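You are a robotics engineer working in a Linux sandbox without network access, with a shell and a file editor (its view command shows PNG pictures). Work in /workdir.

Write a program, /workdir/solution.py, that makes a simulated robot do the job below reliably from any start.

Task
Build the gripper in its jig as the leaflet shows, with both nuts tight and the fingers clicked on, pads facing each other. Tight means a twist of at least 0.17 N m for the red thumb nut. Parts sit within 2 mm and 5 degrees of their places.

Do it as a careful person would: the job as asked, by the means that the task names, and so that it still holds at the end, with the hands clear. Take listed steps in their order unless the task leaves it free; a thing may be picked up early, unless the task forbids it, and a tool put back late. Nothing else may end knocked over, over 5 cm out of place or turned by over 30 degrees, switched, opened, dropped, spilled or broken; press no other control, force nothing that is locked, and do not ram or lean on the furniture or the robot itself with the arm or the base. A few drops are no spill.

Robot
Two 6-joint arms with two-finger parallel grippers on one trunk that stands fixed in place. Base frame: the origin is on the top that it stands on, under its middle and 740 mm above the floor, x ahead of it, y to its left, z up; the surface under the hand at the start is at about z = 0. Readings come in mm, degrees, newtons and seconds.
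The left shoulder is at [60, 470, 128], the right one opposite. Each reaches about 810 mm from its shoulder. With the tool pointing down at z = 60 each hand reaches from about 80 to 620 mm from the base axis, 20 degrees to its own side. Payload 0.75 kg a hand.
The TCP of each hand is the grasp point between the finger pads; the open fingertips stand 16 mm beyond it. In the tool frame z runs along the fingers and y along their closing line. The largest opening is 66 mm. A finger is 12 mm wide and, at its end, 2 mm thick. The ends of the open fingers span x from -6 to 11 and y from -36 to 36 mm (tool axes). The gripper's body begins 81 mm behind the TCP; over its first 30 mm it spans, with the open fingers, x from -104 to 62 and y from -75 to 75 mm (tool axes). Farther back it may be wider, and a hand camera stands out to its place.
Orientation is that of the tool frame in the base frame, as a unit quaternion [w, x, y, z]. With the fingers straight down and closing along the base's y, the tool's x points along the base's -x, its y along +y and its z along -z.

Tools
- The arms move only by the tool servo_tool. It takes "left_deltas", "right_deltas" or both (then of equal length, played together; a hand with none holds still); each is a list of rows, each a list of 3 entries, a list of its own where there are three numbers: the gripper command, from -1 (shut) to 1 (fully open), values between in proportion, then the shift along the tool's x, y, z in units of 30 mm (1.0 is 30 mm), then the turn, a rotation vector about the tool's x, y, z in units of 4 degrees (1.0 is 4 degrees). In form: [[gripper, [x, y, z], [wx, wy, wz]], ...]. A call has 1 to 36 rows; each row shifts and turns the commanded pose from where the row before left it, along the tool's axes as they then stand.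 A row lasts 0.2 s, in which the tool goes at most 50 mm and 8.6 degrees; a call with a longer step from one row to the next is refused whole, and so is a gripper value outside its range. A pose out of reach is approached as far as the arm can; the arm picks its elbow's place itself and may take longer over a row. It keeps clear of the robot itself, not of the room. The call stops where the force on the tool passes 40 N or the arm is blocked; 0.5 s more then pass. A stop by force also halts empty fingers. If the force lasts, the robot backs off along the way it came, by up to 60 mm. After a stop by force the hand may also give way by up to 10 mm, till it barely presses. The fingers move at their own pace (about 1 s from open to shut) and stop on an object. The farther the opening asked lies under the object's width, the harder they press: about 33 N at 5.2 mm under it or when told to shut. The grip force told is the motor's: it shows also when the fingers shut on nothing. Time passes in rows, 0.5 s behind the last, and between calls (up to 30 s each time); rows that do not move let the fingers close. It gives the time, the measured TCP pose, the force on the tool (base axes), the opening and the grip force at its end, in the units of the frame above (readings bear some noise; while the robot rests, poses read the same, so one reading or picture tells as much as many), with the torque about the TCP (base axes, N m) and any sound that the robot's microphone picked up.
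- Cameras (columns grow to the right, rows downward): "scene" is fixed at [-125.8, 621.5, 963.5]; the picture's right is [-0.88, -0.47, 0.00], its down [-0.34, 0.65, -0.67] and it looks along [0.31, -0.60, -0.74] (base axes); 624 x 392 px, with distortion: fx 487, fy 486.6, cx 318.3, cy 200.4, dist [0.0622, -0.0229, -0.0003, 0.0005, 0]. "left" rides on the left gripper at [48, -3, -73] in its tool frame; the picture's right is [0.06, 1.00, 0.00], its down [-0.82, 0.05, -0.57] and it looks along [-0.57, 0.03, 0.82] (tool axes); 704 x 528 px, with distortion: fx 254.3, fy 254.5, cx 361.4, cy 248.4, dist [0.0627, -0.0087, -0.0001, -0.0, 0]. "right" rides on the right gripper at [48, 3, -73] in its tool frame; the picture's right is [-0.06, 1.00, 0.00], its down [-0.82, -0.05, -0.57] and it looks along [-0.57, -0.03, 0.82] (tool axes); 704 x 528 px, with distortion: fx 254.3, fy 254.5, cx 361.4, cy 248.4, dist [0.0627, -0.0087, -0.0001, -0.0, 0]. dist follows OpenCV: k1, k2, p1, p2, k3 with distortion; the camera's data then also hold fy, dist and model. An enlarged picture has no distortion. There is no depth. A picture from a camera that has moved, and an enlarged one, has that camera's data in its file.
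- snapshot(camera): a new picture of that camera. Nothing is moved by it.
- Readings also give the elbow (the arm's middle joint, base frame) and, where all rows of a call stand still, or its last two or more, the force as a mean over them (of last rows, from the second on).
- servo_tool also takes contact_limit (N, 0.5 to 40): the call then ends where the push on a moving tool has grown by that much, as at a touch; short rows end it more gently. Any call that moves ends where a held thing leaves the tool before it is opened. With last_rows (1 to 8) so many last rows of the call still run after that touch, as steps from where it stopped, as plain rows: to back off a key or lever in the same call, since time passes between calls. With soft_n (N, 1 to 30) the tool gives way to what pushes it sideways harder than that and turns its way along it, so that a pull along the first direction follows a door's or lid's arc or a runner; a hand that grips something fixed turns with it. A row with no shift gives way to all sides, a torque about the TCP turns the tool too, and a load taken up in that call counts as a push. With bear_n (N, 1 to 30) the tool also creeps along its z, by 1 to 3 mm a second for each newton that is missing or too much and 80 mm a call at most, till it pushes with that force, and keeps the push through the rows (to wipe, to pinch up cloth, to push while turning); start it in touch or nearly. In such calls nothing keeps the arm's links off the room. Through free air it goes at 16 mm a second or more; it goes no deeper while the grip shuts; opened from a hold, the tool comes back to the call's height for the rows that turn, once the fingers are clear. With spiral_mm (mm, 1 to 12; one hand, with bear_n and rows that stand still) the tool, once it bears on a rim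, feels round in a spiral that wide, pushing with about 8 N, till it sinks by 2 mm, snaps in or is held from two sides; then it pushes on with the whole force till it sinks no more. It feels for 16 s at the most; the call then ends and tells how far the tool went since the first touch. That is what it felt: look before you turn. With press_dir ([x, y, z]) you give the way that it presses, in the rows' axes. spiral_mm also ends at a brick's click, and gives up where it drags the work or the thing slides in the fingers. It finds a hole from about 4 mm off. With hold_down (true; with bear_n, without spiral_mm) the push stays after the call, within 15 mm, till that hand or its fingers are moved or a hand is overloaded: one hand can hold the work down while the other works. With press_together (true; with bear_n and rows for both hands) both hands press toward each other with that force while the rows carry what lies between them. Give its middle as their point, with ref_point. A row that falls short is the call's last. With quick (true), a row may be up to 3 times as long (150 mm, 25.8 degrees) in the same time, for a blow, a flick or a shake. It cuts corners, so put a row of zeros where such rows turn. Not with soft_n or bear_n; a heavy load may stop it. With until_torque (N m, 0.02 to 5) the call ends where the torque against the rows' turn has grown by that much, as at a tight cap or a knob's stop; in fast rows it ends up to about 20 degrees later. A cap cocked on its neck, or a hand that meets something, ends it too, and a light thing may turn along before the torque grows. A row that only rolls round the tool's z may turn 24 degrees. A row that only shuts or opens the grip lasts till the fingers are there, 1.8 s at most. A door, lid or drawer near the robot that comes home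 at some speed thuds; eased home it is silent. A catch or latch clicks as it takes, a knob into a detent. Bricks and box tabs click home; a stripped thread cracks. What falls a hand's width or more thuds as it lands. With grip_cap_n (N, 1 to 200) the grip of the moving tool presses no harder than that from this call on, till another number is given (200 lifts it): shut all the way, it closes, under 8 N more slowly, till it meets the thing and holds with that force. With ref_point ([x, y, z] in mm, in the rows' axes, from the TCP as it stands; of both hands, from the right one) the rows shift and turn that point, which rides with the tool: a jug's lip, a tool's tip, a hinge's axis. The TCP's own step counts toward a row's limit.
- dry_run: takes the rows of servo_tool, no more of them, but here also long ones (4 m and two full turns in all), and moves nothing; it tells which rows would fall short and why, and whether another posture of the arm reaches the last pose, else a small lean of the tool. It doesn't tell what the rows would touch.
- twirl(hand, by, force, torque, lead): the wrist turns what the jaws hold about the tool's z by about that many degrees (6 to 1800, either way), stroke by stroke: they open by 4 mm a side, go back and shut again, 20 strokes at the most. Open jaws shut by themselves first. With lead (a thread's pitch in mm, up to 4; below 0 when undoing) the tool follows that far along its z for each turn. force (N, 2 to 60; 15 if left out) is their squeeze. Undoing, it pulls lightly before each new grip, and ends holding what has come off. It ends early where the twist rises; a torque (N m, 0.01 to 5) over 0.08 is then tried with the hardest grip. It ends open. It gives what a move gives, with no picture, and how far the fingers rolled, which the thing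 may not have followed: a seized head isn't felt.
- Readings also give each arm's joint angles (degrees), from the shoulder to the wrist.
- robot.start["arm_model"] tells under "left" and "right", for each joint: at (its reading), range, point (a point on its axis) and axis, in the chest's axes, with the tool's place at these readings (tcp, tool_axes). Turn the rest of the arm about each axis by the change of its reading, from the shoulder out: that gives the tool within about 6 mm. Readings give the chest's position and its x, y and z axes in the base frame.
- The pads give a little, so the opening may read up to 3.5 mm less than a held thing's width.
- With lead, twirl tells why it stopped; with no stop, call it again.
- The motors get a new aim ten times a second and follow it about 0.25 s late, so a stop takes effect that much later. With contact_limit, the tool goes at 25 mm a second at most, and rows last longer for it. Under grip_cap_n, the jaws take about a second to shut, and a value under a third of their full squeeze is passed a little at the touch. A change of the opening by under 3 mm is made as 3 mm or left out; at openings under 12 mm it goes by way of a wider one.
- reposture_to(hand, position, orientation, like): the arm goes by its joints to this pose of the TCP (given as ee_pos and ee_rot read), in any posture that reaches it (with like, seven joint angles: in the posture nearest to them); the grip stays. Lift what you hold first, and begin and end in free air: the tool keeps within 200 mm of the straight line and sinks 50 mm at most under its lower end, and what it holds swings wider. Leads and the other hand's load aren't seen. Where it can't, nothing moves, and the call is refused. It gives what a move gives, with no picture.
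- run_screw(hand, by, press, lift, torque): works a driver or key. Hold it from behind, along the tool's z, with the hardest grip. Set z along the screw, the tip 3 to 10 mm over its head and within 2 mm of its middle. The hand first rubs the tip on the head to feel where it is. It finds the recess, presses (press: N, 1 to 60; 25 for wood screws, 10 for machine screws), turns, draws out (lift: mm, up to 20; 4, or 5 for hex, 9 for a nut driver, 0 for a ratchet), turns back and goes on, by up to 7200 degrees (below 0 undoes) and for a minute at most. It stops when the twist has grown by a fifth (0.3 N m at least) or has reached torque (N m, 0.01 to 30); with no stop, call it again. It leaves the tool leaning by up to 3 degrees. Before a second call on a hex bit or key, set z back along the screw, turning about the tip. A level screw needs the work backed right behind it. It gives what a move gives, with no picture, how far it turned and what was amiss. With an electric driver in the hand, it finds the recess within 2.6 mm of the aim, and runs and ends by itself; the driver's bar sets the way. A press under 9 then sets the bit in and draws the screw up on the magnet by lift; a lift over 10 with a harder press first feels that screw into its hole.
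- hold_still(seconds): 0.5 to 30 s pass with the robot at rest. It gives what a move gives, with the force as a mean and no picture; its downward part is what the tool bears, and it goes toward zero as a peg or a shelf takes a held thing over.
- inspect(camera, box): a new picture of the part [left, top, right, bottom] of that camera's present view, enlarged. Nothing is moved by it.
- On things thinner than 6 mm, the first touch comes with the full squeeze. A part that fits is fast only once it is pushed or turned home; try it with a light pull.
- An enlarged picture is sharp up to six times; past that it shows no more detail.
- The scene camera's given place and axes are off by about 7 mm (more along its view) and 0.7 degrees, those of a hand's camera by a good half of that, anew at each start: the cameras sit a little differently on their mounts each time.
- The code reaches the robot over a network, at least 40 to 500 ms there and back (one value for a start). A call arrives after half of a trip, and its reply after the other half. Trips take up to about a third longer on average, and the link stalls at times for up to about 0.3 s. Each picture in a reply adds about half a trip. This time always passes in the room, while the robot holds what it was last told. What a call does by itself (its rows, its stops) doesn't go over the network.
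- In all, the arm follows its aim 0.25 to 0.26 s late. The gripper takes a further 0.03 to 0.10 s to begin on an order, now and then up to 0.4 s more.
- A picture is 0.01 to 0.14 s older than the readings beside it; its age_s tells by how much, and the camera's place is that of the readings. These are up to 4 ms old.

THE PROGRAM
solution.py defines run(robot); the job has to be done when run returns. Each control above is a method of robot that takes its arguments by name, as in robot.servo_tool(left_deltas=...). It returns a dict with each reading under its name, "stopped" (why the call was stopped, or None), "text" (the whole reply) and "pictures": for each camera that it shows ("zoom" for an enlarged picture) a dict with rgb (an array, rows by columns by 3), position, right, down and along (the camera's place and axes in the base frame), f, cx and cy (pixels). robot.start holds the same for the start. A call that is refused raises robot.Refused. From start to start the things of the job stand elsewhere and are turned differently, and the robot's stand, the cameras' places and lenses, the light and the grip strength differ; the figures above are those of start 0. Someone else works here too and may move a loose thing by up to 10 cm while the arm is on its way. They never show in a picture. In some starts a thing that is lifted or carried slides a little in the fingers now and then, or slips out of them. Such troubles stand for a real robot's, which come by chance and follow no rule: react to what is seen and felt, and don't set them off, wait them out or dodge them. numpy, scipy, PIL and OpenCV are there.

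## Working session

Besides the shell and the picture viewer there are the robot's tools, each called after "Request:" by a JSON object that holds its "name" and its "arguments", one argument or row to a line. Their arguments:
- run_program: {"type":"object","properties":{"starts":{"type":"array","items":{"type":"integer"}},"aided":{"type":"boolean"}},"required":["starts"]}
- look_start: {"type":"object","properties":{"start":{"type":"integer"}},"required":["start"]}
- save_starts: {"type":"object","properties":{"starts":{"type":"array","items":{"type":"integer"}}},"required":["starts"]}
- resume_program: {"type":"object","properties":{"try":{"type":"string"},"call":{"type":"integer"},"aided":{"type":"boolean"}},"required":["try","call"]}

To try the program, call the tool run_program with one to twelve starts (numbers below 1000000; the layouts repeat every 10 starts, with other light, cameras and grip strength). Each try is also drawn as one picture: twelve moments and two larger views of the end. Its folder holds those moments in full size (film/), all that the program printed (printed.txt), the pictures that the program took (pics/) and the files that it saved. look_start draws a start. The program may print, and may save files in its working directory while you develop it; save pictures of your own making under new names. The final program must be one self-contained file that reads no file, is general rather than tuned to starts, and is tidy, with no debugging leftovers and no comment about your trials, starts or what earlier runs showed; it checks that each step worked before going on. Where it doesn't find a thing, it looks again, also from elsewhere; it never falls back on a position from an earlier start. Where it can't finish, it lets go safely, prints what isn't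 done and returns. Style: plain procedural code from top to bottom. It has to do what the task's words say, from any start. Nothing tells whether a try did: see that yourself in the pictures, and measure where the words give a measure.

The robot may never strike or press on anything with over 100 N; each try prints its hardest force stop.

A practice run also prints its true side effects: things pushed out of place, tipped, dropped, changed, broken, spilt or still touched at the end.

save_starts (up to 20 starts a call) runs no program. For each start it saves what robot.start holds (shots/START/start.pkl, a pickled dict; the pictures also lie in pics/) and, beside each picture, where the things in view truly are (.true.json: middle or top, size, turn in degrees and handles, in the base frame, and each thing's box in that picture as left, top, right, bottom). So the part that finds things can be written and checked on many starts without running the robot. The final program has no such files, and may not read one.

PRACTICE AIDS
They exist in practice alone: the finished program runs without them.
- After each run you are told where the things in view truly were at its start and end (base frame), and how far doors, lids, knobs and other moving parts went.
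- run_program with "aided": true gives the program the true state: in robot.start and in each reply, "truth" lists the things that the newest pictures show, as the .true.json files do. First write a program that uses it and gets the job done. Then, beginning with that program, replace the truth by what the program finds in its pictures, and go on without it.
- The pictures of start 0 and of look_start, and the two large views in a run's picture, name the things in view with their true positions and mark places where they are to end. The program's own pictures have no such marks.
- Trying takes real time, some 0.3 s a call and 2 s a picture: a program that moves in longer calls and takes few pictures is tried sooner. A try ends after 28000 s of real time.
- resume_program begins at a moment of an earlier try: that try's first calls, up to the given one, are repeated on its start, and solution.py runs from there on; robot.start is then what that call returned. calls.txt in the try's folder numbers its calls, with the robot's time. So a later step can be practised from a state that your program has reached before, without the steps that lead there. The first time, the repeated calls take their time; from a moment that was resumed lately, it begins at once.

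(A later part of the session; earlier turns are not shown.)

```bash
cd /workdir; cat dev/src/e_look.py dev/src/f_find.py
```

```text
# ---------------------------------------------------------------- looking

def aim_view(view):
    """Gives a view its true camera pose and the place of the hand's own fingers."""
    arm = arms[view['hand']]
    view['tool'] = tool_at(arm, view['q'])
    view['T'] = view['tool'] @ camera_mount(arm)
    view['above'] = {}
    view['fixed'] = [(JAWS[s], view['tool'] @ shift(0, s * view['gap'] / 2, 0), 2.) for s in BOTH] + [(MAST, SAME, 4.)]
    return view


def make_view(arm, picture):
    camera = camera_frame(picture)
    return aim_view(dict(hand=arm['hand'], camera=camera, reading=arm['reading'], gap=arm['gap'], edges={},
                         q=solve(arm, camera @ inv(arm['mount'])), f=picture['f'],
                         centre=np.array([picture['cx'], picture['cy']]), size=np.array(picture['rgb'].shape[1::-1]),
                         image=cv2.GaussianBlur(picture['rgb'].astype(np.float32), (0, 0), .8)))


def look(arm, points=None, margin=8):
    """A picture from the hand, enlarged on the given points."""
    lens, size = arm['lens'], arm['size']
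    middle, half = size / 2, size / 2
    if points is not None:
        P = carry(inv(tool_at(arm) @ camera_mount(arm)), points)
        ahead = np.maximum(P[:, 2:], 20)
        rays = np.vstack([(P[:, :2] + s * margin) / ahead for s in BOTH]).clip(-1.5, 1.5)
        u = rays * (1 + lens['dist'][0] * (rays ** 2).sum(1, keepdims=True)) * lens['f'] + [lens['cx'], lens['cy']]
        low, high = u.min(0).clip(0, size), u.max(0).clip(0, size)
        half = size / 2 * np.clip(((high - low) / size).max(), max(lens['f'] / ahead.mean() / 7, 1 / 6), 1)
        middle = ((low + high) / 2).clip(half, size - half)
    reply = robot.inspect(camera=arm['hand'], box=[int(round(v)) for v in (*(middle - half), *(middle + half))])
    listen(reply)
    view = make_view(arm, reply['pictures']['zoom'])
    arm['q'] = view['q']
    follow_hand(arm)
    return view


def match_readings(arm, views):
    """Finds the camera's given mount, and the small offset between its given place and the pose readings."""
    tools, cameras = (np.array([view[key] for view in views]) for key in ('reading', 'camera'))
    A = np.vstack([np.c_[T[:3, :3], np.eye(3)] for T in tools] + [np.c_[np.zeros((3, 3)), np.diag([.2, .2, 2])]])
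    answer = np.linalg.lstsq(A, np.r_[(place_of(cameras) - place_of(tools)).ravel(), 0, 0, 0], rcond=None)[0]
    turn = Rotation.from_matrix((inv(tools) @ cameras)[:, :3, :3]).mean().as_matrix()
    arm['mount'], arm['skew'] = frame(answer[:3], turn), answer[3:]
    for view in views:
        view['q'] = solve(arm, view['camera'] @ inv(arm['mount']))


def note_jig(view, T, firm):
    """Keeps a measured pose of the jig, with its weights, for the calibration."""
    spread = inv(firm + 1e-3 * np.eye(6)) * 4 + np.diag([.15, .15, .15, .05, .05, .04]) ** 2
    view['jig'] = inv(view['T']) @ T
    view['weights'] = np.linalg.cholesky(inv(spread)).T


def calibrate(views):
    """Finds the flaws of both arms, and the jig's place, that best explain all sightings of the jig."""
    n = len(FLAW_SIZE)
    sets = [(arm, [view for view in views if view['hand'] == hand and 'jig' in view]) for hand, arm in arms.items()]
    data = [[np.array([view[key] for view in seen]) for key in ('q', 'jig', 'weights')] for _, seen in sets]

    def misses(x):
        world['jig'] = shift(x[0], x[1], 0) @ spin('z', x[2])
        out = []
        for (arm, seen), (q, jig, weights), flaws in zip(sets, data, x[3:].reshape(2, n)):
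            arm['flaws'] = flaws * FLAW_SIZE
            if seen:
                miss = (weights @ gap_between(world['jig'], tool_at(arm, q) @ camera_mount(arm) @ jig)[..., None])[..., 0]
                out.append((miss / (1 + (miss ** 2).sum(1, keepdims=True) / 25) ** .3).ravel())
        return np.concatenate(out + [x[3:]])

    start = np.concatenate([untwist(world['jig'])[[0, 1, 5]]] + [arm['flaws'] / FLAW_SIZE for arm in arms.values()])
    misses(least_squares(misses, start, method='lm', ftol=1e-4, max_nfev=1500).x)
    for view in views:
        aim_view(view)


# ---------------------------------------------------------------- finding the parts

# For each kind: how many there are, its colours, after what turn it is the same again, and how it lies at first.
KINDS = dict(jig=(1, ('dark',), 180, SAME), body=(1, ('light',), 180, SAME), plate=(1, ('light',), 180, SAME),
             cover=(1, ('dark',), 180, SAME), finger=(2, ('orange', 'dark'), 360, spin('y', 103.4)),
             motor=(1, ('light', 'dark'), 90, SAME), pinion=(1, ('brass',), 30, SAME), nut=(2, ('red',), 18, SAME),
             rack=(2, ('light', 'dark'), 360, SAME))
ON_BENCH = (20, 20, .8, .4, .4, 20)
CELL = 4
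BENCH = np.stack(np.meshgrid(np.arange(-300, 600, CELL), np.arange(-600, 600, CELL), [0.], indexing='ij'), -1)[:, :, 0]

parts = []


def resting(kind, turn):
    """The part turned so and set on the bench, its middle over the origin."""
    corners = carry(turn, SHAPES[kind]['corners'])
    low, high = corners.min(0), corners.max(0)
    return shift(*-(low + high)[:2] / 2, -low[2]) @ turn


def middle(part):
    m = SHAPES[part['kind']]
    return carry(part['T'], [(m['low'] + m['high']) / 2])[0]


def around(view, *left_out):
    """All that may hide something in this view."""
    return view['fixed'] + [(SHAPES[part['kind']], part['T'], .3) for part in parts
                            if not any(part is other for other in left_out)]


def from_above(view, layer, height):
    """A layer of the picture, laid out on the bench's grid at this height."""
    if height not in view['above']:
        P = carry(inv(view['T']), BENCH + [0, 0, height])
        near = (P[..., 2:] > 20) & (norm(P, axis=-1, keepdims=True) < 520)
        view['above'][height] = np.where(near, pixel(view, P), -9).astype(np.float32)
    return cv2.remap(layer.astype(np.float32), view['above'][height], None, cv2.INTER_LINEAR)


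def silhouette(view, things, rim=5):
    mask = np.zeros(view['size'][::-1], np.uint8)
    for m, T, _ in things:
        for solid in m['solids']:
            P = carry(inv(view['T']) @ T, solid)
            if P[:, 2].max() > 3:
                P[:, 2] = np.maximum(P[:, 2], 3)
                cv2.fillConvexPoly(mask, cv2.convexHull(pixel(view, P).clip(-2e4, 2e4).astype(np.int32)), 1)
    return cv2.dilate(mask, np.ones((rim, rim))) > 0


def colours(view):
    """Sorts the pixels by how they differ from the blue bench top."""
    if 'colours' not in view:
        red, green, blue = np.log(np.moveaxis(view['image'], 2, 0) + 5)
        tones = np.array([blue - red, green - (red + blue) / 2, (red + green + blue) / 3])
        sample = tones[:, ~silhouette(view, view['fixed']) & (tones[2] > np.percentile(tones[2], 75) - .7)]
        sample = sample[:, sample[0] >= np.percentile(sample[0], 88) - .1]
        cold, hue, bright = tones - np.median(sample, 1)[:, None, None]
        warm = cold < -.5
        dark = ~warm & ((bright < -.7) | (bright < -.35) & (cold < -.11))
        red, brass = warm & (hue < .2 * cold), warm & (hue > -.035 * cold)
        view['colours'] = dict(red=red, brass=brass, orange=warm & ~red & ~brass, dark=dark,
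                               light=~warm & ~dark & (cold < -.11), bench=~dark & (cold >= -.11))
    return view['colours']


def likely_places(view, kind, rest):
    """Where a patch of the part's colour and size lies, with bench top around it."""
    _, names, period, _ = KINDS[kind]
    corners = carry(rest, SHAPES[kind]['corners'])
    half, height = corners.max(0)[:2], 8 if kind == 'plate' else min(round(corners[:, 2].max() / 8) * 4, 24)
    if 'off bench' not in view['above']:
        view['above']['off bench'] = off_bench(view)
    known, layers = silhouette(view, around(view)) | view['above']['off bench'], colours(view)
    own, first, bench = (from_above(view, layer, height) for layer in (
        np.any([layers[name] for name in names], 0) & ~known, layers[names[0]] & ~known, layers['bench'] | known))
    if first.sum() < 3:
        return []
    first = cv2.blur(first, (int(half.max() / CELL) | 1,) * 2) > .1
    patch = grid(norm(half) + 20, CELL)
    side = int(round(len(patch) ** .5))
    yaws = np.arange(0, 180, 15) if np.ptp(half) > 2 else np.arange(0, period, 30)
    scores = []
    for yaw in yaws:
        out = (np.abs(carry(spin('z', -yaw), patch)[:, :2]) - half).max(1).reshape(side, side).T
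        inside, outside = (cv2.filter2D(layer, -1, (mask / mask.sum()).astype(np.float32))
                           for layer, mask in ((own, out < 0), (bench, (out > 4) & (out < 20))))
        scores.append(inside * outside * first)
    best, which = np.max(scores, 0), np.argmax(scores, 0)
    places = []
    while best.max() > .2 and len(places) < 4:
        cell = np.unravel_index(best.argmax(), best.shape)
        places.append((best.max(), view, frame(BENCH[cell]) @ spin('z', yaws[which[cell]])))
        best[norm(BENCH - BENCH[cell], axis=2) < half.max() + 10] = 0
    return places


def likeness(view, kind, T, others):
    """How well the colours in and around the part's outline suit it, and how much of it shows."""
    layers, known = colours(view), silhouette(view, others) | view['above'].get('off bench', False)
    inside, wider = (silhouette(view, [(SHAPES[kind], T, 0)], rim) & ~known for rim in (1, 21))
    ring = wider & ~silhouette(view, [(SHAPES[kind], T, 0)], 9)
    whole = dict(view, centre=view['centre'] + 5e3, size=view['size'] + 1e4)
    shown = len(outline(view, SHAPES[kind], T, others)) / max(1, len(outline(whole, SHAPES[kind], T, [])))
    filled = (inside & ~layers['bench']).sum() / max(inside.sum(), 1)
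    clear = (ring & layers['bench']).sum() / max(ring.sum(), 1)
    return min(1, shown + .2) * min(1, filled + .3) * min(1, clear + .25)


def match(view, kind, spot, rest, doubt=ON_BENCH):
    """Fits the part near a likely place."""
    m, others = SHAPES[kind], around(view)
    period = KINDS[kind][2] if rest[2, 2] ** 2 > .99 else 360
    turns = np.arange(0, period, 10) if period <= 30 else np.add.outer(np.arange(0, period, 180), (-16, -8, 0, 8, 16))
    span = 30 if norm(m['high'] - m['low']) > 100 else 16
    results = search(view, m, spot @ spin('z', turns.ravel()) @ rest, grid(span, 2), 2, others)
    starts = [T for _, T in results[:1]] + [T for _, T in results[1:] if T[:2, :3].ravel() @ results[0][1][:2, :3].ravel() < 0][:1]
    fits = [fit(view, m, T, others, doubt, (8, 5, 3, 2)) for T in starts]
    return [dict(kind=kind, T=T, score=quality * likeness(view, kind, T, others), firm=firm, view=view, fitted=False)
            for T, quality, firm in fits]


def overlaps(part):
    m = SHAPES[part['kind']]
    return any((depth_in(SHAPES[other['kind']], carry(inv(other['T']) @ part['T'], m['P'][::5])) < 0).mean() > .05
               for other in parts)


def find(views, kind, rests, doubt=ON_BENCH):
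    """Matches for a part of this kind that is not yet known, the best first."""
    places = [(*place, rest) for rest in rests for view in views for place in likely_places(view, kind, rest)]
    found = []
    for n, (_, view, spot, rest) in enumerate(sorted(places, key=lambda place: -place[0])[:8 + 2 * len(rests)]):
        found += [part for part in match(view, kind, spot, rest, doubt) if part['score'] > .3 and not overlaps(part)]
        if any(part['score'] > .88 - .04 * n for part in found):
            break
    return sorted(found, key=lambda part: -part['score'])


def map_bench(views):
    """Finds the bench top, and how high the large unknown things on it (the leaflet) can be."""
    seen = np.any([from_above(view, colours(view)['bench'] & ~silhouette(view, view['fixed']), 0) > .9 for view in views], 0)
    _, labels, stats, _ = cv2.connectedComponentsWithStats(seen.astype(np.uint8))
    world['bare'] = labels == 1 + stats[1:, cv2.CC_STAT_AREA].argmax()
    top = cv2.fillConvexPoly(np.zeros(seen.shape, np.uint8), cv2.convexHull(cv2.findNonZero(world['bare'].astype(np.uint8))), 1) > 0
    unknown = (~seen & (distances(BENCH + [0, 0, 3], obstacles()) > 12)).astype(np.uint8)
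    large = cv2.morphologyEx(unknown, cv2.MORPH_OPEN, cv2.getStructuringElement(cv2.MORPH_ELLIPSE, (25, 25)))
    world['off bench'] = (large > 0) | ~top
    leaflet = leaflet_side(top, cv2.dilate(large, np.ones((5, 5))))
    slope = 2 * CELL * cv2.distanceTransform(cv2.dilate(leaflet, np.ones((1, 71))), cv2.DIST_L2, 5)
    world['heights'] = np.minimum(slope, 280) * cv2.dilate(leaflet, np.ones((1, 13)))


def leaflet_side(top, large):
    """The large unknown patches that stand on the bench top, as against the floor around it."""
    inner = cv2.morphologyEx(top * large, cv2.MORPH_OPEN, np.ones((11, 11)))
    return cv2.dilate(inner, np.ones((21, 21))) * large


def off_bench(view):
    """The pixels that look past the free bench top."""
    rows, columns = np.indices(view['size'][::-1])
    rays = np.dstack([(np.dstack([columns, rows]) - view['centre']) / view['f'], np.ones(rows.shape)]) @ view['T'][:3, :3].T
    ground = place_of(view['T']) + rays * view['T'][2, 3] / np.maximum(-rays[..., 2:], 1e-3)
    cells = ((ground - BENCH[0, 0])[..., 1::-1] / CELL).astype(np.float32)
    return cv2.remap(world['off bench'].astype(np.uint8), cells, None, cv2.INTER_NEAREST, borderValue=1) > 0
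```

```bash
cd /workdir; cat dev/src/g_move.py dev/src/h_plan.py
```

```text
# ---------------------------------------------------------------- moving

def read(reply):
    listen(reply)
    for arm in arms.values():
        take_readings(arm, reply)
        follow_hand(arm)
    return reply


def listen(reply):
    if 'snap' in str(reply.get('heard')):
        for arm in arms.values():
            if arm['held']:
                arm['held']['clicked'] = True


def follow_hand(arm):
    if arm['held']:
        arm['held']['T'] = tool_at(arm) @ arm['hold']


def rows_through(arm, aims):
    poses = chain(arm, np.vstack([arm['aim'], aims]))[-1]
    return [[arm['grip'], (step[:3] / 30).tolist(), (step[3:] / 4).tolist()] for step in untwist(inv(poses[:-1]) @ poses[1:])]


def between(arm, a, b, length=40, turn=7.5):
    """Joint poses from a to b, in steps no longer than this."""
    poses = chain(arm, np.linspace(a, b, 7))[-1]
    steps = gap_between(poses[:-1], poses[1:])
    n = int(6 * max(norm(steps[:, :3], axis=1).max() / length, norm(steps[:, 3:], axis=1).max() / turn)) + 1
    return np.linspace(a, b, n + 1)[1:]


def servo(arm, rows, **options):
    try:
        return read(robot.servo_tool(**{arm['hand'] + '_deltas': rows}, **options))
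    except robot.Refused as refusal:
        raise Trouble(f'a move was refused: {refusal}') from refusal


def send(arm, aims, **options):
    """Takes the motors' aim through these joint poses."""
    aims = np.vstack([between(arm, a, b, 49, 8.4) for a, b in zip([arm['aim'], *aims], aims)])
    for first in range(0, len(aims), 36):
        reply = servo(arm, rows_through(arm, aims[first:first + 36]), **options)
        arm['aim'] = arm['q'] if reply['stopped'] else aims[first:first + 36][-1]
        if reply['stopped']:
            break
    return reply


def drive(arm, goals, pressing=False):
    """Takes the joints through the goals. The aim leads each joint by its friction, and what a joint
    then misses in free air shows where the aim really was."""
    start = expected = arm['q']
    aims, way = [arm['aim']], np.zeros(6)
    for goal in goals:
        moves = np.abs(goal - expected) > .012
        way = np.where(moves, np.sign(goal - expected), way)
        expected = np.where(moves, goal, expected)
        aims.append(np.where(moves, goal + way * FRICTION, aims[-1]))
    reply = send(arm, aims[1:] + aims[-1:] * 2 + ([] if pressing else [expected]))
    if pressing:
        return reply
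    if reply['stopped']:
        raise Trouble('the arm was stopped: ' + reply['stopped'])
    miss = arm['q'] - expected
    if norm(place_of(tool_at(arm)) - place_of(tool_at(arm, expected))) > 25 or 'out of reach' in reply['text']:
        send(arm, [arm['q']])
        raise Trouble('the arm fell short')
    arm['aim'] = arm['aim'] + miss * np.abs(way) * np.interp(np.abs(expected - start), (0, 3, 20), (.25, .45, .7))
    return reply


def line(arm, T, step=20):
    """Joint poses along a straight line of the tool."""
    here = tool_at(arm)
    move = gap_between(here, T)
    n = int(max(norm(move[:3]) / step, norm(move[3:]) / 4)) + 1
    steps = twist(np.outer(np.arange(1, n + 1) / n, move))
    goals = joints_for(arm, frame(place_of(here) + place_of(steps), steps[:, :3, :3] @ here[:3, :3]))
    return goals.clip(*JOINT_RANGE.T)


def lift(arm, height, step=20):
    drive(arm, line(arm, raised(tool_at(arm), height), step))


def shoulder_step(arm, q, point, height):
    """The turn of the shoulder alone that raises the point by this much."""
    return np.eye(6)[1] * height / jacobian(arm, q, point)[2, 1]


def settle(arm, T, point, above=0, within=.4):
    """Brings a point of the tool exactly to its place at T, or to where the shoulder alone can lower it there."""
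    goal = joints_for(arm, T)
    goal = goal + shoulder_step(arm, goal, point, above)
    J = jacobian(arm, goal, point)
    sideways = J - np.outer(J[:, 1], J[2] / J[2, 1])
    sideways[2] = J[2]
    J = sideways / np.array([within, within, 1.4 * within + above / 2, 2 * within, 2 * within, within])[:, None]
    choices = np.array(list(itertools.product((0, 1), repeat=6)))
    for _ in range(7):
        miss = J @ (goal - arm['q'])
        steps = np.linalg.pinv(J * choices[:, None]) @ miss * choices
        best = (((miss - steps @ J.T) ** 2).sum(1) + choices @ (.4 * (J * SCATTER) ** 2).sum(0) + .1 * choices.sum(1)).argmin()
        if norm(miss) < 1.3 or best == 0:
            break
        drive(arm, [arm['q'] + steps[best]])


def set_jaws(arm, gap):
    grip = float(np.clip(gap / 33 - 1, -1, 1))
    if grip != arm['grip']:
        arm['grip'] = grip
        servo(arm, [[grip, [0, 0, 0], [0, 0, 0]]])


def hand_points(gap):
    return np.vstack([(JAW_POINTS + [0, gap / 2, 0]) * [1, s, 1] for s in BOTH] + [PALM_POINTS])


def obstacles(*left_out):
    return [(SHAPES[part['kind']], part['T']) for part in parts if not any(part is other for other in left_out)] + FIXED


def distances(points, things):
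    """How far each point lies from the nearest of these things; 99 where none is near."""
    flat = points.reshape(-1, 3)
    gaps = np.full(len(flat), 99.)
    for m, T in things:
        corners = carry(T, m['corners'])
        near = np.flatnonzero(flat[:, 2] < corners[:, 2].max() + 45)
        near = near[((flat[near] > corners.min(0) - 45) & (flat[near] < corners.max(0) + 45)).all(1)]
        gaps[near] = np.minimum(gaps[near], depth_in(m, carry(inv(T), flat[near])))
    return gaps.reshape(points.shape[:-1])


def over_bench(points):
    """How high points lie over the bench and the unknown things on it."""
    cell = np.round((points[..., :2] - BENCH[0, 0, :2]) / CELL).astype(int).clip(0, np.array(BENCH.shape[:2]) - 1)
    return points[..., 2] - world['heights'][cell[..., 0], cell[..., 1]]


def room_for(arm, q, gap, things):
    """How far the hand and forearm keep from these things, and from the bench, at each joint pose."""
    frames = chain(arm, q)
    forearm = carry(frames[3], [(0, 0, -along) for along in range(0, 200, 25)])
    points = np.concatenate([carry(tool_at(arm, q), hand_points(gap)), forearm], -2)
    padding = np.r_[PADDING, [35] * 8]
    return (distances(points, things) - padding).min(-1), (over_bench(points) - padding).min(-1)


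def robot_allows(arm, path):
    """Whether the robot would follow this path; three rows lead up to its start."""
    make_way(arm)
    picks = np.unique(np.linspace(0, len(path) - 1, 30).round().astype(int))
    aims = np.vstack([np.linspace(arm['aim'], path[0], 5)[1:-1], path[picks]])
    text = robot.dry_run(**{arm['hand'] + '_deltas': rows_through(arm, aims)})['text']
    short = re.search(r'would fall short: row [\d, ]*?(\d+) \(', text)
    return 'every row is in reach' in text or bool(short) and int(short[1]) <= 3


def route_is_clear(arm, corners):
    path = np.vstack([corners[:1]] + [between(arm, a, b, 12, 5) for a, b in zip(corners, corners[1:])])
    things, tools = obstacles(arm['held']), tool_at(arm, path)
    room = np.minimum(*room_for(arm, path, arm['gap'], things))
    if arm['held']:
        points = carry(tools @ arm['hold'], SKINS[arm['held']['kind']])
        room = np.minimum(room, np.minimum(distances(points, things), over_bench(points)).min(-1))
    from_ends = [end + .15 * norm(place_of(tools) - place_of(T), axis=1) for end, T in zip(room[[0, -1]], tools[[0, -1]])]
    return (room > np.minimum(np.minimum(*from_ends) - 3, 16)).all() and robot_allows(arm, path)


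def travel(arm, T):
    """Takes the hand to T through free air: directly, over the things, or drawn in toward the shoulder."""
    make_way(arm)
    arm['fix'] = SAME
    follow_hand(arm)

    def via(pose, height, radius):
        out = place_of(pose)[:2] - arm['shoulder'][:2]
        spot = arm['shoulder'][:2] + out * min(1, radius / norm(out))
        return joints_for(arm, frame([*spot, height], pose[:3, :3])).clip(*(JOINT_RANGE + [2, -2]).T)

    here, top = tool_at(arm), max(tool_at(arm)[2, 3], T[2, 3])
    routes = [[]] + [[via(here, top + up, 999), via(T, top + up, 999)] for up in (0, 40, 80, 130)]
    routes += [[via(*end, radius) for end, radius in zip([(here, height)] * 2 + [(T, height)] * 2, (999, near, near, 999))]
               for height in (top + 20, max(top + 60, 200)) for near in (400, 300)]
    for route in routes:
        corners = [arm['q'], *route, joints_for(arm, T)]
        if route_is_clear(arm, corners):
            arm['busy'] = True
            for corner in corners[1:]:
                if np.abs(corner - arm['q']).max() > 1 or corner is corners[-1]:
                    drive(arm, between(arm, arm['q'], corner))
            return
    raise Trouble('no clear way for the hand')


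def make_way(arm):
    for other in arms.values():
        if other is not arm and other['busy']:
            park(other)


def park(arm):
    arm['busy'] = False
    travel(arm, shift(250, 390 * arm['side'], 240) @ spin('z', -25 * arm['side']) @ DOWN)
    arm['busy'] = False


# ---------------------------------------------------------------- choosing grips

TIP = 16.5
HOVER = 60
LOW_POINTS = [(5, 0, TIP), (-5, 0, TIP), (68, 0, -66), (-110, 0, -82)]
# Where each kind can be gripped: the closing line's turn from the part's y, the width there, the middles of the
# gripped faces, how far beyond them the fingertips may end, and a handicap.
HOLDS = dict(
    plate=[(0, 48, [(x, 0, 6) for x in (0, -18, 18, -34, 34)], (-1, 1.5, 4), 0),
           (90, 5.8, [(-53, 0, 50), (53, 0, 50)], (6,), 8)],
    motor=[(0, 35, [(0, 0, 24), (-9, 0, 24), (9, 0, 24)], (3, 12), 0)],
    body=[(0, 48, [(x, 0, 34) for x in (0, -18, 18, -36, 36)], (2, 14), 0)],
    pinion=[(0, 13.4, [(0, 0, 15)], (2, 2.9), 0)],
    rack=[(0, 6.9, [(20, 1.55, 16)], (1, 3.5), 0), (90, 14, [(20, 1.55, 16)], (1, 3.5), 1)],
    cover=[(0, 48, [(x, 0, 4) for x in (0, -18, 18, -36, 36)], (-1, .8, 2.6), 0)],
    nut=[(0, 22, [(0, 0, 10)], (3, 7), 0)],
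    finger=[(0, 18, [(0, 0, 27), (-2, 0, 33)], (0, 3, 7), 0), (0, 32.5, [(0, 7.25, 8)], (-2, 2, 6), 1),
            (90, 18, [(0, 16, 8)], (2, 6), 2)])
# How far above its place a part first meets what takes it.
ENTRY = dict(plate=5.6, motor=4, body=59.5, pinion=17, rack=10.5, cover=21.5, nut=7.5, finger=11.5)
# How far the hand may lean at the place, where it has to turn or to press there.
MOST_LEAN = dict(nut=5, finger=26)


def weight_middle(kind):
    solids = SHAPES[kind]['solids']
    return np.average([solid.mean(0) for solid in solids], 0, [ConvexHull(solid).volume for solid in solids])


def same_turns(kind):
    return spin('z', np.arange(0, 360, max(KINDS[kind][2], 30)))


@functools.cache
def rests_of(kind):
    """The ways a part can lie on the bench, the usual one first."""
    corners, centre, rests = SHAPES[kind]['corners'], weight_middle(kind), [KINDS[kind][3]]
    for plane in np.unique(ConvexHull(corners).equations.round(3), axis=0):
        turn = frame(R=Rotation.align_vectors([0, 0, -1], plane[:3])[0].as_matrix())
        feet = carry(turn, corners - centre)
        height = -feet[:, 2].min()
        feet = feet[feet[:, 2] < .4 - height, :2]
        steady = -ConvexHull(feet, qhull_options='QJ').equations[:, 2].max() > .04 * height
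        turns = spin('z', np.arange(0, 360, KINDS[kind][2] if KINDS[kind][2] > 30 else 3))
        if steady and height < 35 and all(((rest @ turns)[:, 2, :3] @ turn[2, :3]).max() < .98 for rest in rests):
            long = np.linalg.eigh(np.cov(carry(turn, SKINS[kind])[:, :2].T))[1][:, 1]
            rests.append(spin('z', -np.degrees(np.arctan2(long[1], long[0]))) @ turn)
    return [resting(kind, turn) for turn in rests]


@functools.cache
def grips_of(kind):
    """All grips on a part: the tool's pose in the part's frame, the width gripped and the grip's handicap."""
    m, centre, grips = SHAPES[kind], weight_middle(kind), []
    pad = np.stack(np.meshgrid([-4, -2, 0, 2, 4], [1], TIP - np.arange(.5, 20)), -1).reshape(-1, 3)
    for turn, width, middles, depths, handicap in HOLDS[kind]:
        pads = np.array([pad * [1, s * (width / 2 - min(1.2, width / 8)), 1] for s in BOTH])
        for spot, depth, tilt, flip in itertools.product(middles, depths, np.arange(0, 360, 12), (0, 180)):
            tool = frame(spot) @ spin('z', turn) @ spin('y', tilt) @ spin('z', flip) @ shift(0, 0, depth - TIP)
            touch = (depth_in(m, carry(tool, pads)) < 0).sum(1).min()
            if touch >= 8 and (depth_in(m, carry(tool, hand_points(opening(width)))) - PADDING).min() > 2:
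                lever = norm((centre - spot)[:2]) * norm(m['high'] - m['low']) / 2500
                grips.append(dict(tool=tool, width=width, cost=handicap + 40 / touch + lever))
    return grips


def opening(width):
    return min(max(width + 9, 15), 66)


def strain(arm, tools, hover, most_lean=63):
    """How awkward these tool poses are for the arm; endless where they are out of reach."""
    lean = np.degrees(np.arccos(-tools[..., 2, 2].clip(-1, 1)))
    cost = np.full(lean.shape, np.inf)
    fair = (lean < most_lean) & (np.abs(tools[..., 2, 1]) < .3)
    q = np.array([joints_for(arm, raised(tools[fair], height)) for height in (0, hover)])
    spare = np.minimum(q - JOINT_RANGE[:, 0], JOINT_RANGE[:, 1] - q).min(0)
    cost[fair] = np.where(spare.min(-1) > 2, (lean[fair] / 30) ** 2 + 15 / spare.min(-1).clip(1), np.inf)
    return cost


def crowding(arm, part, pose, grip, hover):
    """How tight it is for the hand to come down to a part at this pose; endless where it doesn't fit."""
    q = joints_for(arm, raised(pose @ grip['tool'], hover * np.linspace(0, 1, 10) ** 2))
    things, bench = (room.min() for room in room_for(arm, q, opening(grip['width']), obstacles(part)))
    return 8 / things if things > 1.2 and bench > 1.2 else np.inf


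def free_spots(part):
    """Roomy places on the bench to set a part down, among them one that both arms reach."""
    room = CELL * cv2.distanceTransform(world['bare'].astype(np.uint8), cv2.DIST_L2, 5)
    for other in parts:
        if other is not part:
            room = np.minimum(room, CELL * cv2.distanceTransform((~footprint(other, 0)).astype(np.uint8), cv2.DIST_L2, 5))
    reach = np.array([norm(BENCH[..., :2] - arm['shoulder'][:2], axis=-1) for arm in arms.values()])
    room[(reach.min(0) < 250) | (reach.min(0) > 530) | (room < norm(np.ptp(SHAPES[part['kind']]['corners'], 0)) / 2 + 8)] = 0
    spots = []
    for wanted in [reach.max(0) < 560] + [True] * 6:
        cell = np.unravel_index((room * wanted).argmax(), room.shape)
        if (room * wanted)[cell] > 0:
            spots.append(BENCH[cell])
            room[norm(BENCH - BENCH[cell], axis=2) < 90] = 0
    return np.reshape(spots, (-1, 3))


def footprint(part, rim):
    mask = np.zeros(BENCH.shape[:2], np.uint8)
    cells = (carry(part['T'], SHAPES[part['kind']]['corners']) - BENCH[0, 0])[:, 1::-1] / CELL
    cv2.fillConvexPoly(mask, cv2.convexHull(cells.round().astype(np.int32)), 1)
    return cv2.dilate(mask, np.ones((2 * rim + 1,) * 2)) > 0


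def stops_for(part, rests):
    turned_rests = spin('z', np.arange(0, 360, 30))[:, None] @ np.array(rests)
    return (frame(free_spots(part))[:, None, None] @ turned_rests).reshape(-1, 4, 4)


def plan(part, place):
    """The first leg of the easiest way to bring a part to its place, by way of the bench where one grip won't do.
    Gives the arm, the grip, the part's pose as that grip counts it, where to put it, and whether that is its place."""
    kind, turns = part['kind'], same_turns(part['kind'])
    grips, n = grips_of(kind), len(turns)
    options = list(itertools.product(arms.values(), grips))
    handicaps = np.array([3 + grip['cost'] + 2 * grip.get(arm['hand'], 0) for arm, grip in options])
    rests = [resting(kind, SAME), resting(kind, frame(R=part['T'][:3, :3]))]
    for extra in ([], rests_of(kind)):
        stops = stops_for(part, (rests[:1] if part['T'][2, 2] > .99 else rests) + extra)
        poses = np.concatenate([part['T'] @ turns, place @ turns, stops])
        hovers = np.r_[[HOVER] * n, [ENTRY[kind] + 20] * n, [HOVER] * len(stops)]
        tools = poses[:, None] @ np.array([grip['tool'] for grip in grips])
        cost = np.hstack([np.vstack([strain(arm, tools[:n], HOVER - 15),
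                                     strain(arm, tools[n:2 * n], ENTRY[kind] + 5, MOST_LEAN.get(kind, 63)),
                                     strain(arm, tools[2 * n:], HOVER - 15)]) for arm in arms.values()])
        cost[np.tile(carry(tools, LOW_POINTS)[..., 2].min(-1) < 1.2, 2)] = np.inf
        checks = np.zeros(cost.shape, int)
        while legs := cheapest_legs(cost, handicaps, n):
            ends = [(i, g) for a, g, b in legs for i in (a, b)]
            level = min(checks[end] for end in ends)
            if level == 2:
                a, g, b = legs[0]
                return *options[g], poses[a], poses[b], len(legs) == 1
            for i, g in ends:
                if checks[i, g] == level:
                    checks[i, g] += 1
                    arm, grip = options[g]
                    cost[i, g] += (crowding, self_crowding)[level](arm, part, poses[i], grip, hovers[i])
    raise Trouble(f'no way to bring the {kind} to its place')


def self_crowding(arm, part, pose, grip, hover):
    """Endless where the robot won't take its hand so near to itself."""
    q = joints_for(arm, raised(pose @ grip['tool'], np.linspace(hover, 0, 4)))
    if room_for(arm, q, 66, FIXED)[0].min() > 30:
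        return 0
    return 0 if robot_allows(arm, q) else np.inf


def cheapest_legs(cost, handicaps, n):
    """The cheapest chain of (from, grip, to) from one of the first n poses to one of the next n."""
    reached, history, best = np.where(np.arange(len(cost)) < n, 0, np.inf), [], (np.inf, 0, 0)
    for count in range(4):
        taken = reached[:, None] + cost
        put = taken.min(0) + handicaps + cost
        history.append((taken.argmin(0), put.argmin(1)))
        reached = put.min(1)
        best = min(best, (reached[n:2 * n].min(), count + 1, n + reached[n:2 * n].argmin()), key=lambda b: b[0])
        reached[:2 * n] = np.inf
        if reached.min() + handicaps.min() >= best[0]:
            break
    legs, end = [], best[2]
    for starts, grips in history[:best[1]][::-1]:
        legs.insert(0, (starts[grips[end]], grips[end], end))
        end = legs[0][0]
    return legs
```

```bash
cd /workdir; cat dev/src/i_survey.py dev/src/j_handle.py
```

```text
# ---------------------------------------------------------------- surveying

def facing(arm, point, yaw=0):
    """The tool pointing down, turned by yaw from where its camera is on the shoulder's side."""
    x, y = np.subtract(point[:2], arm['shoulder'][:2])
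    return spin('z', np.degrees(np.arctan2(y, x)) + yaw) @ DOWN


def viewpoint(arm, point, height, yaw=0, pitch=0, sway=0):
    """The tool pose at this height from which the camera sees the point clear of the fingers."""
    turn = facing(arm, point, yaw) @ spin('y', pitch) @ spin('x', sway)
    ray, eye = turn[:3, :3] @ (-.2, 0, 1), turn[:3, :3] @ place_of(arm['mount'])
    return frame(point - eye + ray * (height + eye[2] - point[2]) / ray[2]) @ turn


def try_travel(arm, T):
    if not in_reach(arm, T) or min(room_for(arm, joints_for(arm, T), 66, obstacles(arm['held']))) < 10:
        return False
    try:
        travel(arm, T)
    except Trouble:
        return False
    return True


def go_over(point, height):
    """Brings the nearer hand's camera over a point."""
    for arm in sorted(arms.values(), key=lambda arm: norm(arm['shoulder'] - point)):
        for up, pitch, yaw in itertools.product((0, 60), (0, 20), (0, 45, -45, 90, -90)):
            if not arm['held'] and try_travel(arm, viewpoint(arm, point, height + up, yaw, pitch)):
                return arm
    raise Trouble('no place to look from')


def sweep(places):
    """Wide pictures of the bench from over these places."""
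    for arm in arms.values():
        for x, y in places:
            if try_travel(arm, shift(x, y * arm['side'], 240) @ spin('z', -90 * arm['side']) @ DOWN):
                set_jaws(arm, 66)
                yield look(arm)


def sight_jig(view, doubt, good):
    """Measures the jig in a picture for the calibration."""
    m, T = SHAPES['jig'], world['jig']
    view.pop('jig', None)
    if doubt[0] > 3:
        starts = search(view, m, yawed(T, np.arange(-8, 9, 4)), grid(3 * doubt[0], 2.5), 2.5, view['fixed'])
        T = fit(view, m, starts[0][1], view['fixed'], doubt, (24, 16, 12, 8))[0] if starts else T
    T, quality, firm = fit_well(view, m, T, view['fixed'], doubt, tries=3)
    if quality > good:
        note_jig(view, T, firm)


def recalibrate(views, doubt, good):
    for view in views:
        sight_jig(view, doubt, good)
    calibrate(views)
    parts[0]['T'] = world['jig']


def find_jig(views):
    found = find(views, 'jig', [SAME], (20, 20, 10, 4, 4, 20))
    return found[0] if found and found[0]['score'] > .55 else None


def calibrate_on_jig(views):
    """Calibrates both arms, roughly on the wide pictures and then on close ones from all sides."""
    world['jig'] = shift(*parts[0]['T'][:2, 3], 0) @ spin('z', untwist(parts[0]['T'])[5])
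    recalibrate(views, (15, 15, 10, 4, 4, 4), .65)
    recalibrate(views, (3, 3, 3, 1, 1, 1), .65)
    map_bench(views)
    centre, close = place_of(world['jig']) + [0, 0, 8], []
    for arm in reversed(arms.values()):
        for height, yaw, pitch, sway in ((130, 0, 0, 0), (120, 0, 28, 0), (130, 75, 0, 0), (130, 75, 0, 22), (130, 150, -15, 0),
                                         (130, 0, -20, 0), (130, -75, 0, 0), (130, -75, 0, -22), (130, -150, -15, 0)):
            if try_travel(arm, viewpoint(arm, centre, height, yaw, pitch, sway)):
                set_jaws(arm, 66)
                close.append(look(arm, carry(world['jig'], SHAPES['jig']['corners']), 16))
        match_readings(arm, [view for view in views + close if view['hand'] == arm['hand']])
    for view in close:
        sight_jig(aim_view(view), (6, 6, 6, 3, 3, 3), .7)
    calibrate(views + close)
    for _ in range(2):
        recalibrate(views + close, (1.5, 1.5, 1.5, .5, .5, .5), .7)
    if any(sum('jig' in view and view['hand'] == hand for view in views + close) < 3 for hand in arms):
        raise Trouble('the jig could not be measured')


def confirm(part):
    """Takes a closer look at a doubtful match; gives the better match, or None."""
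    arm = go_over(middle(part), 110)
    set_jaws(arm, 66)
    view = look(arm, carry(part['T'], SHAPES[part['kind']]['corners']), 30)
    rest = resting(part['kind'], frame(R=part['T'][:3, :3]))
    found = match(view, part['kind'], frame((*middle(part)[:2], 0)), rest)
    return max((part for part in found if part['score'] > .6 and not overlaps(part)), key=lambda part: part['score'], default=None)


def seek(kind, views, rests):
    """Finds one more part of this kind, in these pictures or else in new ones from all over the bench."""
    refuted = []
    for batch in itertools.chain([views], ([view] for view in sweep(SECOND_SWEEP + FIRST_SWEEP))):
        for part in find(batch, kind, rests)[:4]:
            if part['score'] > .75 or all(norm(middle(part) - place) > 15 for place in refuted):
                refuted.append(middle(part))
                part = part if part['score'] > .75 else confirm(part)
                if part:
                    parts.append(part)
                    return part
    raise Trouble(f'a {kind} is nowhere to be seen')


FIRST_SWEEP = [(220, 390), (100, 290), (150, 170), (120, 50)]
SECOND_SWEEP = [(250, 340), (250, 170), (220, 20), (20, 200)]


def survey():
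    """Calibrates the arms and finds the jig, the free bench top and all the parts."""
    world.update({'heights': np.zeros(BENCH.shape[:2]), 'off bench': np.zeros(BENCH.shape[:2], bool)})
    views = list(sweep(FIRST_SWEEP))
    jig = find_jig(views) or find_jig(views := views + list(sweep(SECOND_SWEEP)))
    if not jig:
        raise Trouble('the jig is nowhere to be seen')
    parts.append(dict(jig, fitted=True))
    calibrate_on_jig(views)
    map_bench(views)
    for kind, (count, *_) in list(KINDS.items())[1:]:
        for _ in range(count):
            seek(kind, views, rests_of(kind)[:1])
    for part in parts[1:]:
        world['bare'] |= footprint(part, 4) & ~world['off bench']


# ---------------------------------------------------------------- picking and placing

SLIDING = ('rack', 'finger')
SEATED = dict(rack=(2.9, 1.7, 2, 3), nut=(2, 2, 3, 4), finger=(8, 2, 2.5, 4))


def forget(part):
    parts[:] = [other for other in parts if other is not part]
    for arm in arms.values():
        if arm['held'] is part:
            arm['held'] = None
    world['last seen'] = middle(part) * [1, 1, 0]


def measure(arm, part, doubt, span=0):
    """Looks closely at a part that is not held; gives its pose and how well that fits."""
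    m, T = SHAPES[part['kind']], part['T']
    view = look(arm, carry(T, m['corners']), 6 + span)
    others = around(view, part)
    starts = search(view, m, yawed(T, np.arange(-6, 7, 3)), grid(span, 1), 1, others) if span else []
    return fit_well(view, m, starts[0][1] if starts else T, others, doubt, prior=T)[:2]


def fit_group(view, members, doubt):
    """Fits parts that move as one; gives the pose of the first and how well they fit."""
    base = members[0]['T']
    m = joined([(SHAPES[part['kind']], inv(base) @ part['T']) for part in members])
    return fit_well(view, m, base, around(view, *members), doubt, axes=base, tries=3, good=.75)[:2]


def anchor(arm):
    """Corrects the arm's pose, so that the assembly shows in its picture where it is known to be,
    and measures how far the racks have slid."""
    members = [part for part in parts if part['fitted']]
    arm['fix'] = SAME
    view = look(arm, np.vstack([carry(part['T'], SHAPES[part['kind']]['corners']) for part in members]))
    T, quality = fit_group(view, members, (1.2, 1.2, 1, .3, .3, .5))
    if quality > .55:
        arm['fix'] = world['jig'] @ inv(T)
        follow_hand(arm)
        aim_view(view)
        for group in filter(None, map(sliders, (0, 1))):
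            T, quality = fit_group(view, group, (2, .3, .3, .1, .1, .1))
            if quality > .55:
                note_slide(group[0]['end'], (inv(group[0]['T']) @ T)[0, 3])


def sliders(end):
    """One of the racks and its finger, as far as they are fitted."""
    return [part for kind in SLIDING for part in parts if part['kind'] == kind and part['fitted'] and part['end'] == end]


def note_slide(end, step):
    for part in sliders(end):
        part['T'] = part['T'] @ shift(step, 0, 0)


def slide_of(end):
    """How far a rack stands out from its place. One that is not in yet will follow the other, by the pinion."""
    racks = sliders(end) or sliders(1 - end)
    return (inv(racks[0]['place']) @ racks[0]['T'])[0, 3] if racks else 0


def seat_of(part):
    """Where the part has to go now."""
    return part['place'] @ shift(slide_of(part['end']) if part['kind'] in SLIDING else 0, 0, 0)


def see_hold(arm):
    """Measures how the part sits in the hand; gives how far it had shifted."""
    part = arm['held']
    m = SHAPES[part['kind']]
    view = look(arm, carry(part['T'], m['corners']), 5)
    before, others = part['T'], around(view, part)
    fits = [fit_well(view, m, before, others, (1.5, .6, 1.5, 1, 3, 1), axes=view['tool'], good=.8)]
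    if fits[0][1] < arm['sharpness'] - .08:
        pivot = view['tool'] @ shift(0, 0, 10)
        swung = pivot @ spin('y', np.arange(-30, 31, 5)) @ inv(pivot) @ before
        starts = search(view, m, swung, grid(12, 1, view['tool'][:3, [0, 2]].T), 1, others)[:3]
        fits += [fit_well(view, m, T, others, (3, .6, 3, 1.5, 6, 1.5), axes=view['tool'], tries=2) for _, T in starts]
    T, quality, _ = max(fits, key=lambda result: result[1])
    if quality < .5:
        raise Trouble(f'the {part["kind"]} is not seen in the hand')
    arm.update(hold=inv(view['tool']) @ T, sharpness=max(quality, arm['sharpness'] - .03))
    part['T'] = T
    return norm(carry(T, m['corners']) - carry(before, m['corners']), axis=1).max()


def still_gripping(arm):
    return arm['width'] - 4.5 < arm['gap'] < arm['width'] + 2.5


def take_hold(arm, part, grip):
    """Comes down on a part and shuts the jaws on it."""
    travel(arm, raised(part['T'] @ grip['tool'], HOVER))
    set_jaws(arm, 66)
    T, quality = measure(arm, part, (8, 8, 1.5, .7, .7, 8), 10)
    if quality < .6:
        forget(part)
        raise Trouble(f'the {part["kind"]} is not where it was')
    part['T'] = T
    if not (in_reach(arm, T @ grip['tool']) and crowding(arm, part, T, grip, HOVER) < np.inf):
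        raise Trouble(f'the {part["kind"]} needs another grip')
    set_jaws(arm, opening(grip['width']) + 4)
    drive(arm, line(arm, raised(T @ grip['tool'], HOVER - 10)))
    set_jaws(arm, opening(grip['width']))
    drive(arm, line(arm, raised(T @ grip['tool'], 12), 12))
    T, quality = measure(arm, part, (2, 2, 1, .5, .5, 2))
    if quality < .5:
        raise Trouble(f'the {part["kind"]} has shifted')
    part['T'] = T
    settle(arm, T @ grip['tool'], (0, 0, TIP - 5), within=.6)
    set_jaws(arm, 0)
    arm.update(held=part, sharpness=quality, width=grip['width'], hold=inv(tool_at(arm)) @ T)
    arm['hold'][1, 3] = inv(grip['tool'])[1, 3]
    if not still_gripping(arm):
        let_go(arm)
        raise Trouble(f'the jaws missed the {part["kind"]}')


def pick(arm, part, grip):
    take_hold(arm, part, grip)
    lift(arm, 8, 4)
    lift(arm, HOVER - 8)
    see_hold(arm)


def let_go(arm):
    arm['held'] = None
    set_jaws(arm, opening(arm['width']))
    lift(arm, HOVER, 12)


def foot_of(kind, pose):
    """The point of the part that lies lowest under its middle at this pose."""
    corners = carry(pose, SHAPES[kind]['corners'])
    return carry(inv(pose), [[*(corners.min(0) + corners.max(0))[:2] / 2, corners[:, 2].min()]])[0]


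def held_foot(arm, pose):
    return carry(arm['hold'], [foot_of(arm['held']['kind'], pose)])[0]


def off_from(arm, pose):
    """Where the foot of the held part is, from where it would be at this pose."""
    foot = [foot_of(arm['held']['kind'], pose)]
    return (carry(arm['held']['T'], foot) - carry(pose, foot))[0]


def line_up(arm, pose, above, within):
    """Holds the part just over this pose, measuring it in the hand till it stays put."""
    for _ in range(4):
        settle(arm, pose @ inv(arm['hold']), held_foot(arm, pose), above, within)
        if see_hold(arm) < 2 * within:
            return


def lower(arm, pose, below):
    """Lowers the held part by the shoulder alone, to this pose and a little beyond."""
    steps = np.linspace(0, off_from(arm, pose)[2] + below, 4)[1:]
    drive(arm, [arm['q'] + shoulder_step(arm, arm['q'], held_foot(arm, pose), -step) for step in steps], True)


def relax(arm):
    send(arm, [arm['q']])


def set_down(arm, pose):
    """Sets the held part on the bench."""
    part = arm['held']
    travel(arm, raised(pose @ inv(arm['hold']), HOVER - 15))
    see_hold(arm)
    drive(arm, line(arm, raised(pose @ inv(arm['hold']), 8), 12))
    line_up(arm, pose, 4, 1)
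    lower(arm, pose, 2.5)
    relax(arm)
    let_go(arm)
    part['T'] = pose


def stir(arm, pose, radius):
    """Rubs the held part in a spiral about this pose, so that it can drop in. The shoulder presses it down
    meanwhile, and the joints with little friction move it."""
    foot = held_foot(arm, pose)
    turn = np.linspace(0, 5 * np.pi, 26)
    size = radius * np.interp(turn, turn[[0, -3, -1]], (.3, 1, 0))
    along = np.minimum(size, 1.2 if arm['held']['kind'] == 'rack' else radius)
    moves = np.c_[np.c_[along * np.cos(turn), size * np.sin(turn)] @ pose[:2, :2].T - off_from(arm, pose)[:2],
                  np.zeros((26, 3)), gap_between(arm['held']['T'], pose)[5] + .25 * size * np.sin(1.7 * turn)]
    weights = np.array([1, 1, .5, .4, .4, 2])
    J = np.vstack([weights[:, None] * jacobian(arm, arm['q'], foot), np.diag(FRICTION * [1, 99, 6, 1, 1, 1])])
    steps = (moves * weights) @ np.linalg.pinv(J)[:, :6].T
    steps[:, 1] = 0
    drive(arm, arm['q'] + shoulder_step(arm, arm['q'], foot, -4) + steps, True)


def press_down(arm, place):
    """Lowers the part step by step, stirring it wherever it catches; tells whether it got down."""
    entry, radii = ENTRY[arm['held']['kind']], [2, 3, 4]
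    goal = entry - 5
    lower(arm, place, -goal)
    while (height := off_from(arm, place)[2]) > min(entry / 2.5, 3):
        if height > goal + 3.5:
            if not radii:
                return False
            stir(arm, place, radii.pop(0))
            see_hold(arm)
            goal = height - 5.5
        else:
            goal = max(height - 7, -4)
            drive(arm, line(arm, raised(place @ inv(arm['hold']), goal), 4), True)
    return True


def bring_over(arm, place):
    """Carries the held part to just over the entry of its place."""
    travel(arm, raised(place @ inv(arm['hold']), ENTRY[arm['held']['kind']] + 20))
    see_hold(arm)
    anchor(arm)


def hold_at_entry(arm, place):
    entry = ENTRY[arm['held']['kind']]
    drive(arm, line(arm, raised(place @ inv(arm['hold']), entry + 5), 8))
    line_up(arm, raised(place, entry), 4, .4)


def insert(arm):
    """Lowers the held part into its place."""
    part = arm['held']
    bring_over(arm, seat_of(part))
    for _ in range(3):
        hold_at_entry(arm, seat_of(part))
        seated = press_down(arm, seat_of(part))
        relax(arm)
        if seated or part.get('clicked'):
            return
    raise Trouble(f'the {part["kind"]} does not go in')


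def misfit(part):
    """How far a part is from its place: along it, across it, in height and in its lean."""
    off = inv(seat_of(part)) @ part['T']
    return np.r_[np.abs(place_of(off)), np.degrees(np.arccos(min(off[2, 2], 1)))]


def look_at_place(arm, part):
    """Measures a part that has been let go on the assembly."""
    set_jaws(arm, 66)
    anchor(arm)
    part['T'], quality = measure(arm, part, (1.5, 1.5, 1.5, 1.5, 1.5, 2))
    if quality < .55:
        forget(part)
        raise Trouble(f'the {part["kind"]} is not seen in its place')


def check_seat(arm, part):
    """Looks at a part that has been let go; it counts as fitted if it sits in its place."""
    look_at_place(arm, part)
    if (misfit(part) > SEATED.get(part['kind'], (1.7, 1.7, 2, 3))).any():
        raise Trouble(f'the {part["kind"]} does not sit right')
    slide = (inv(seat_of(part)) @ part['T'])[0, 3]
    part.update(T=seat_of(part), fitted=True)
    if part['kind'] in SLIDING:
        note_slide(part['end'], slide)
```

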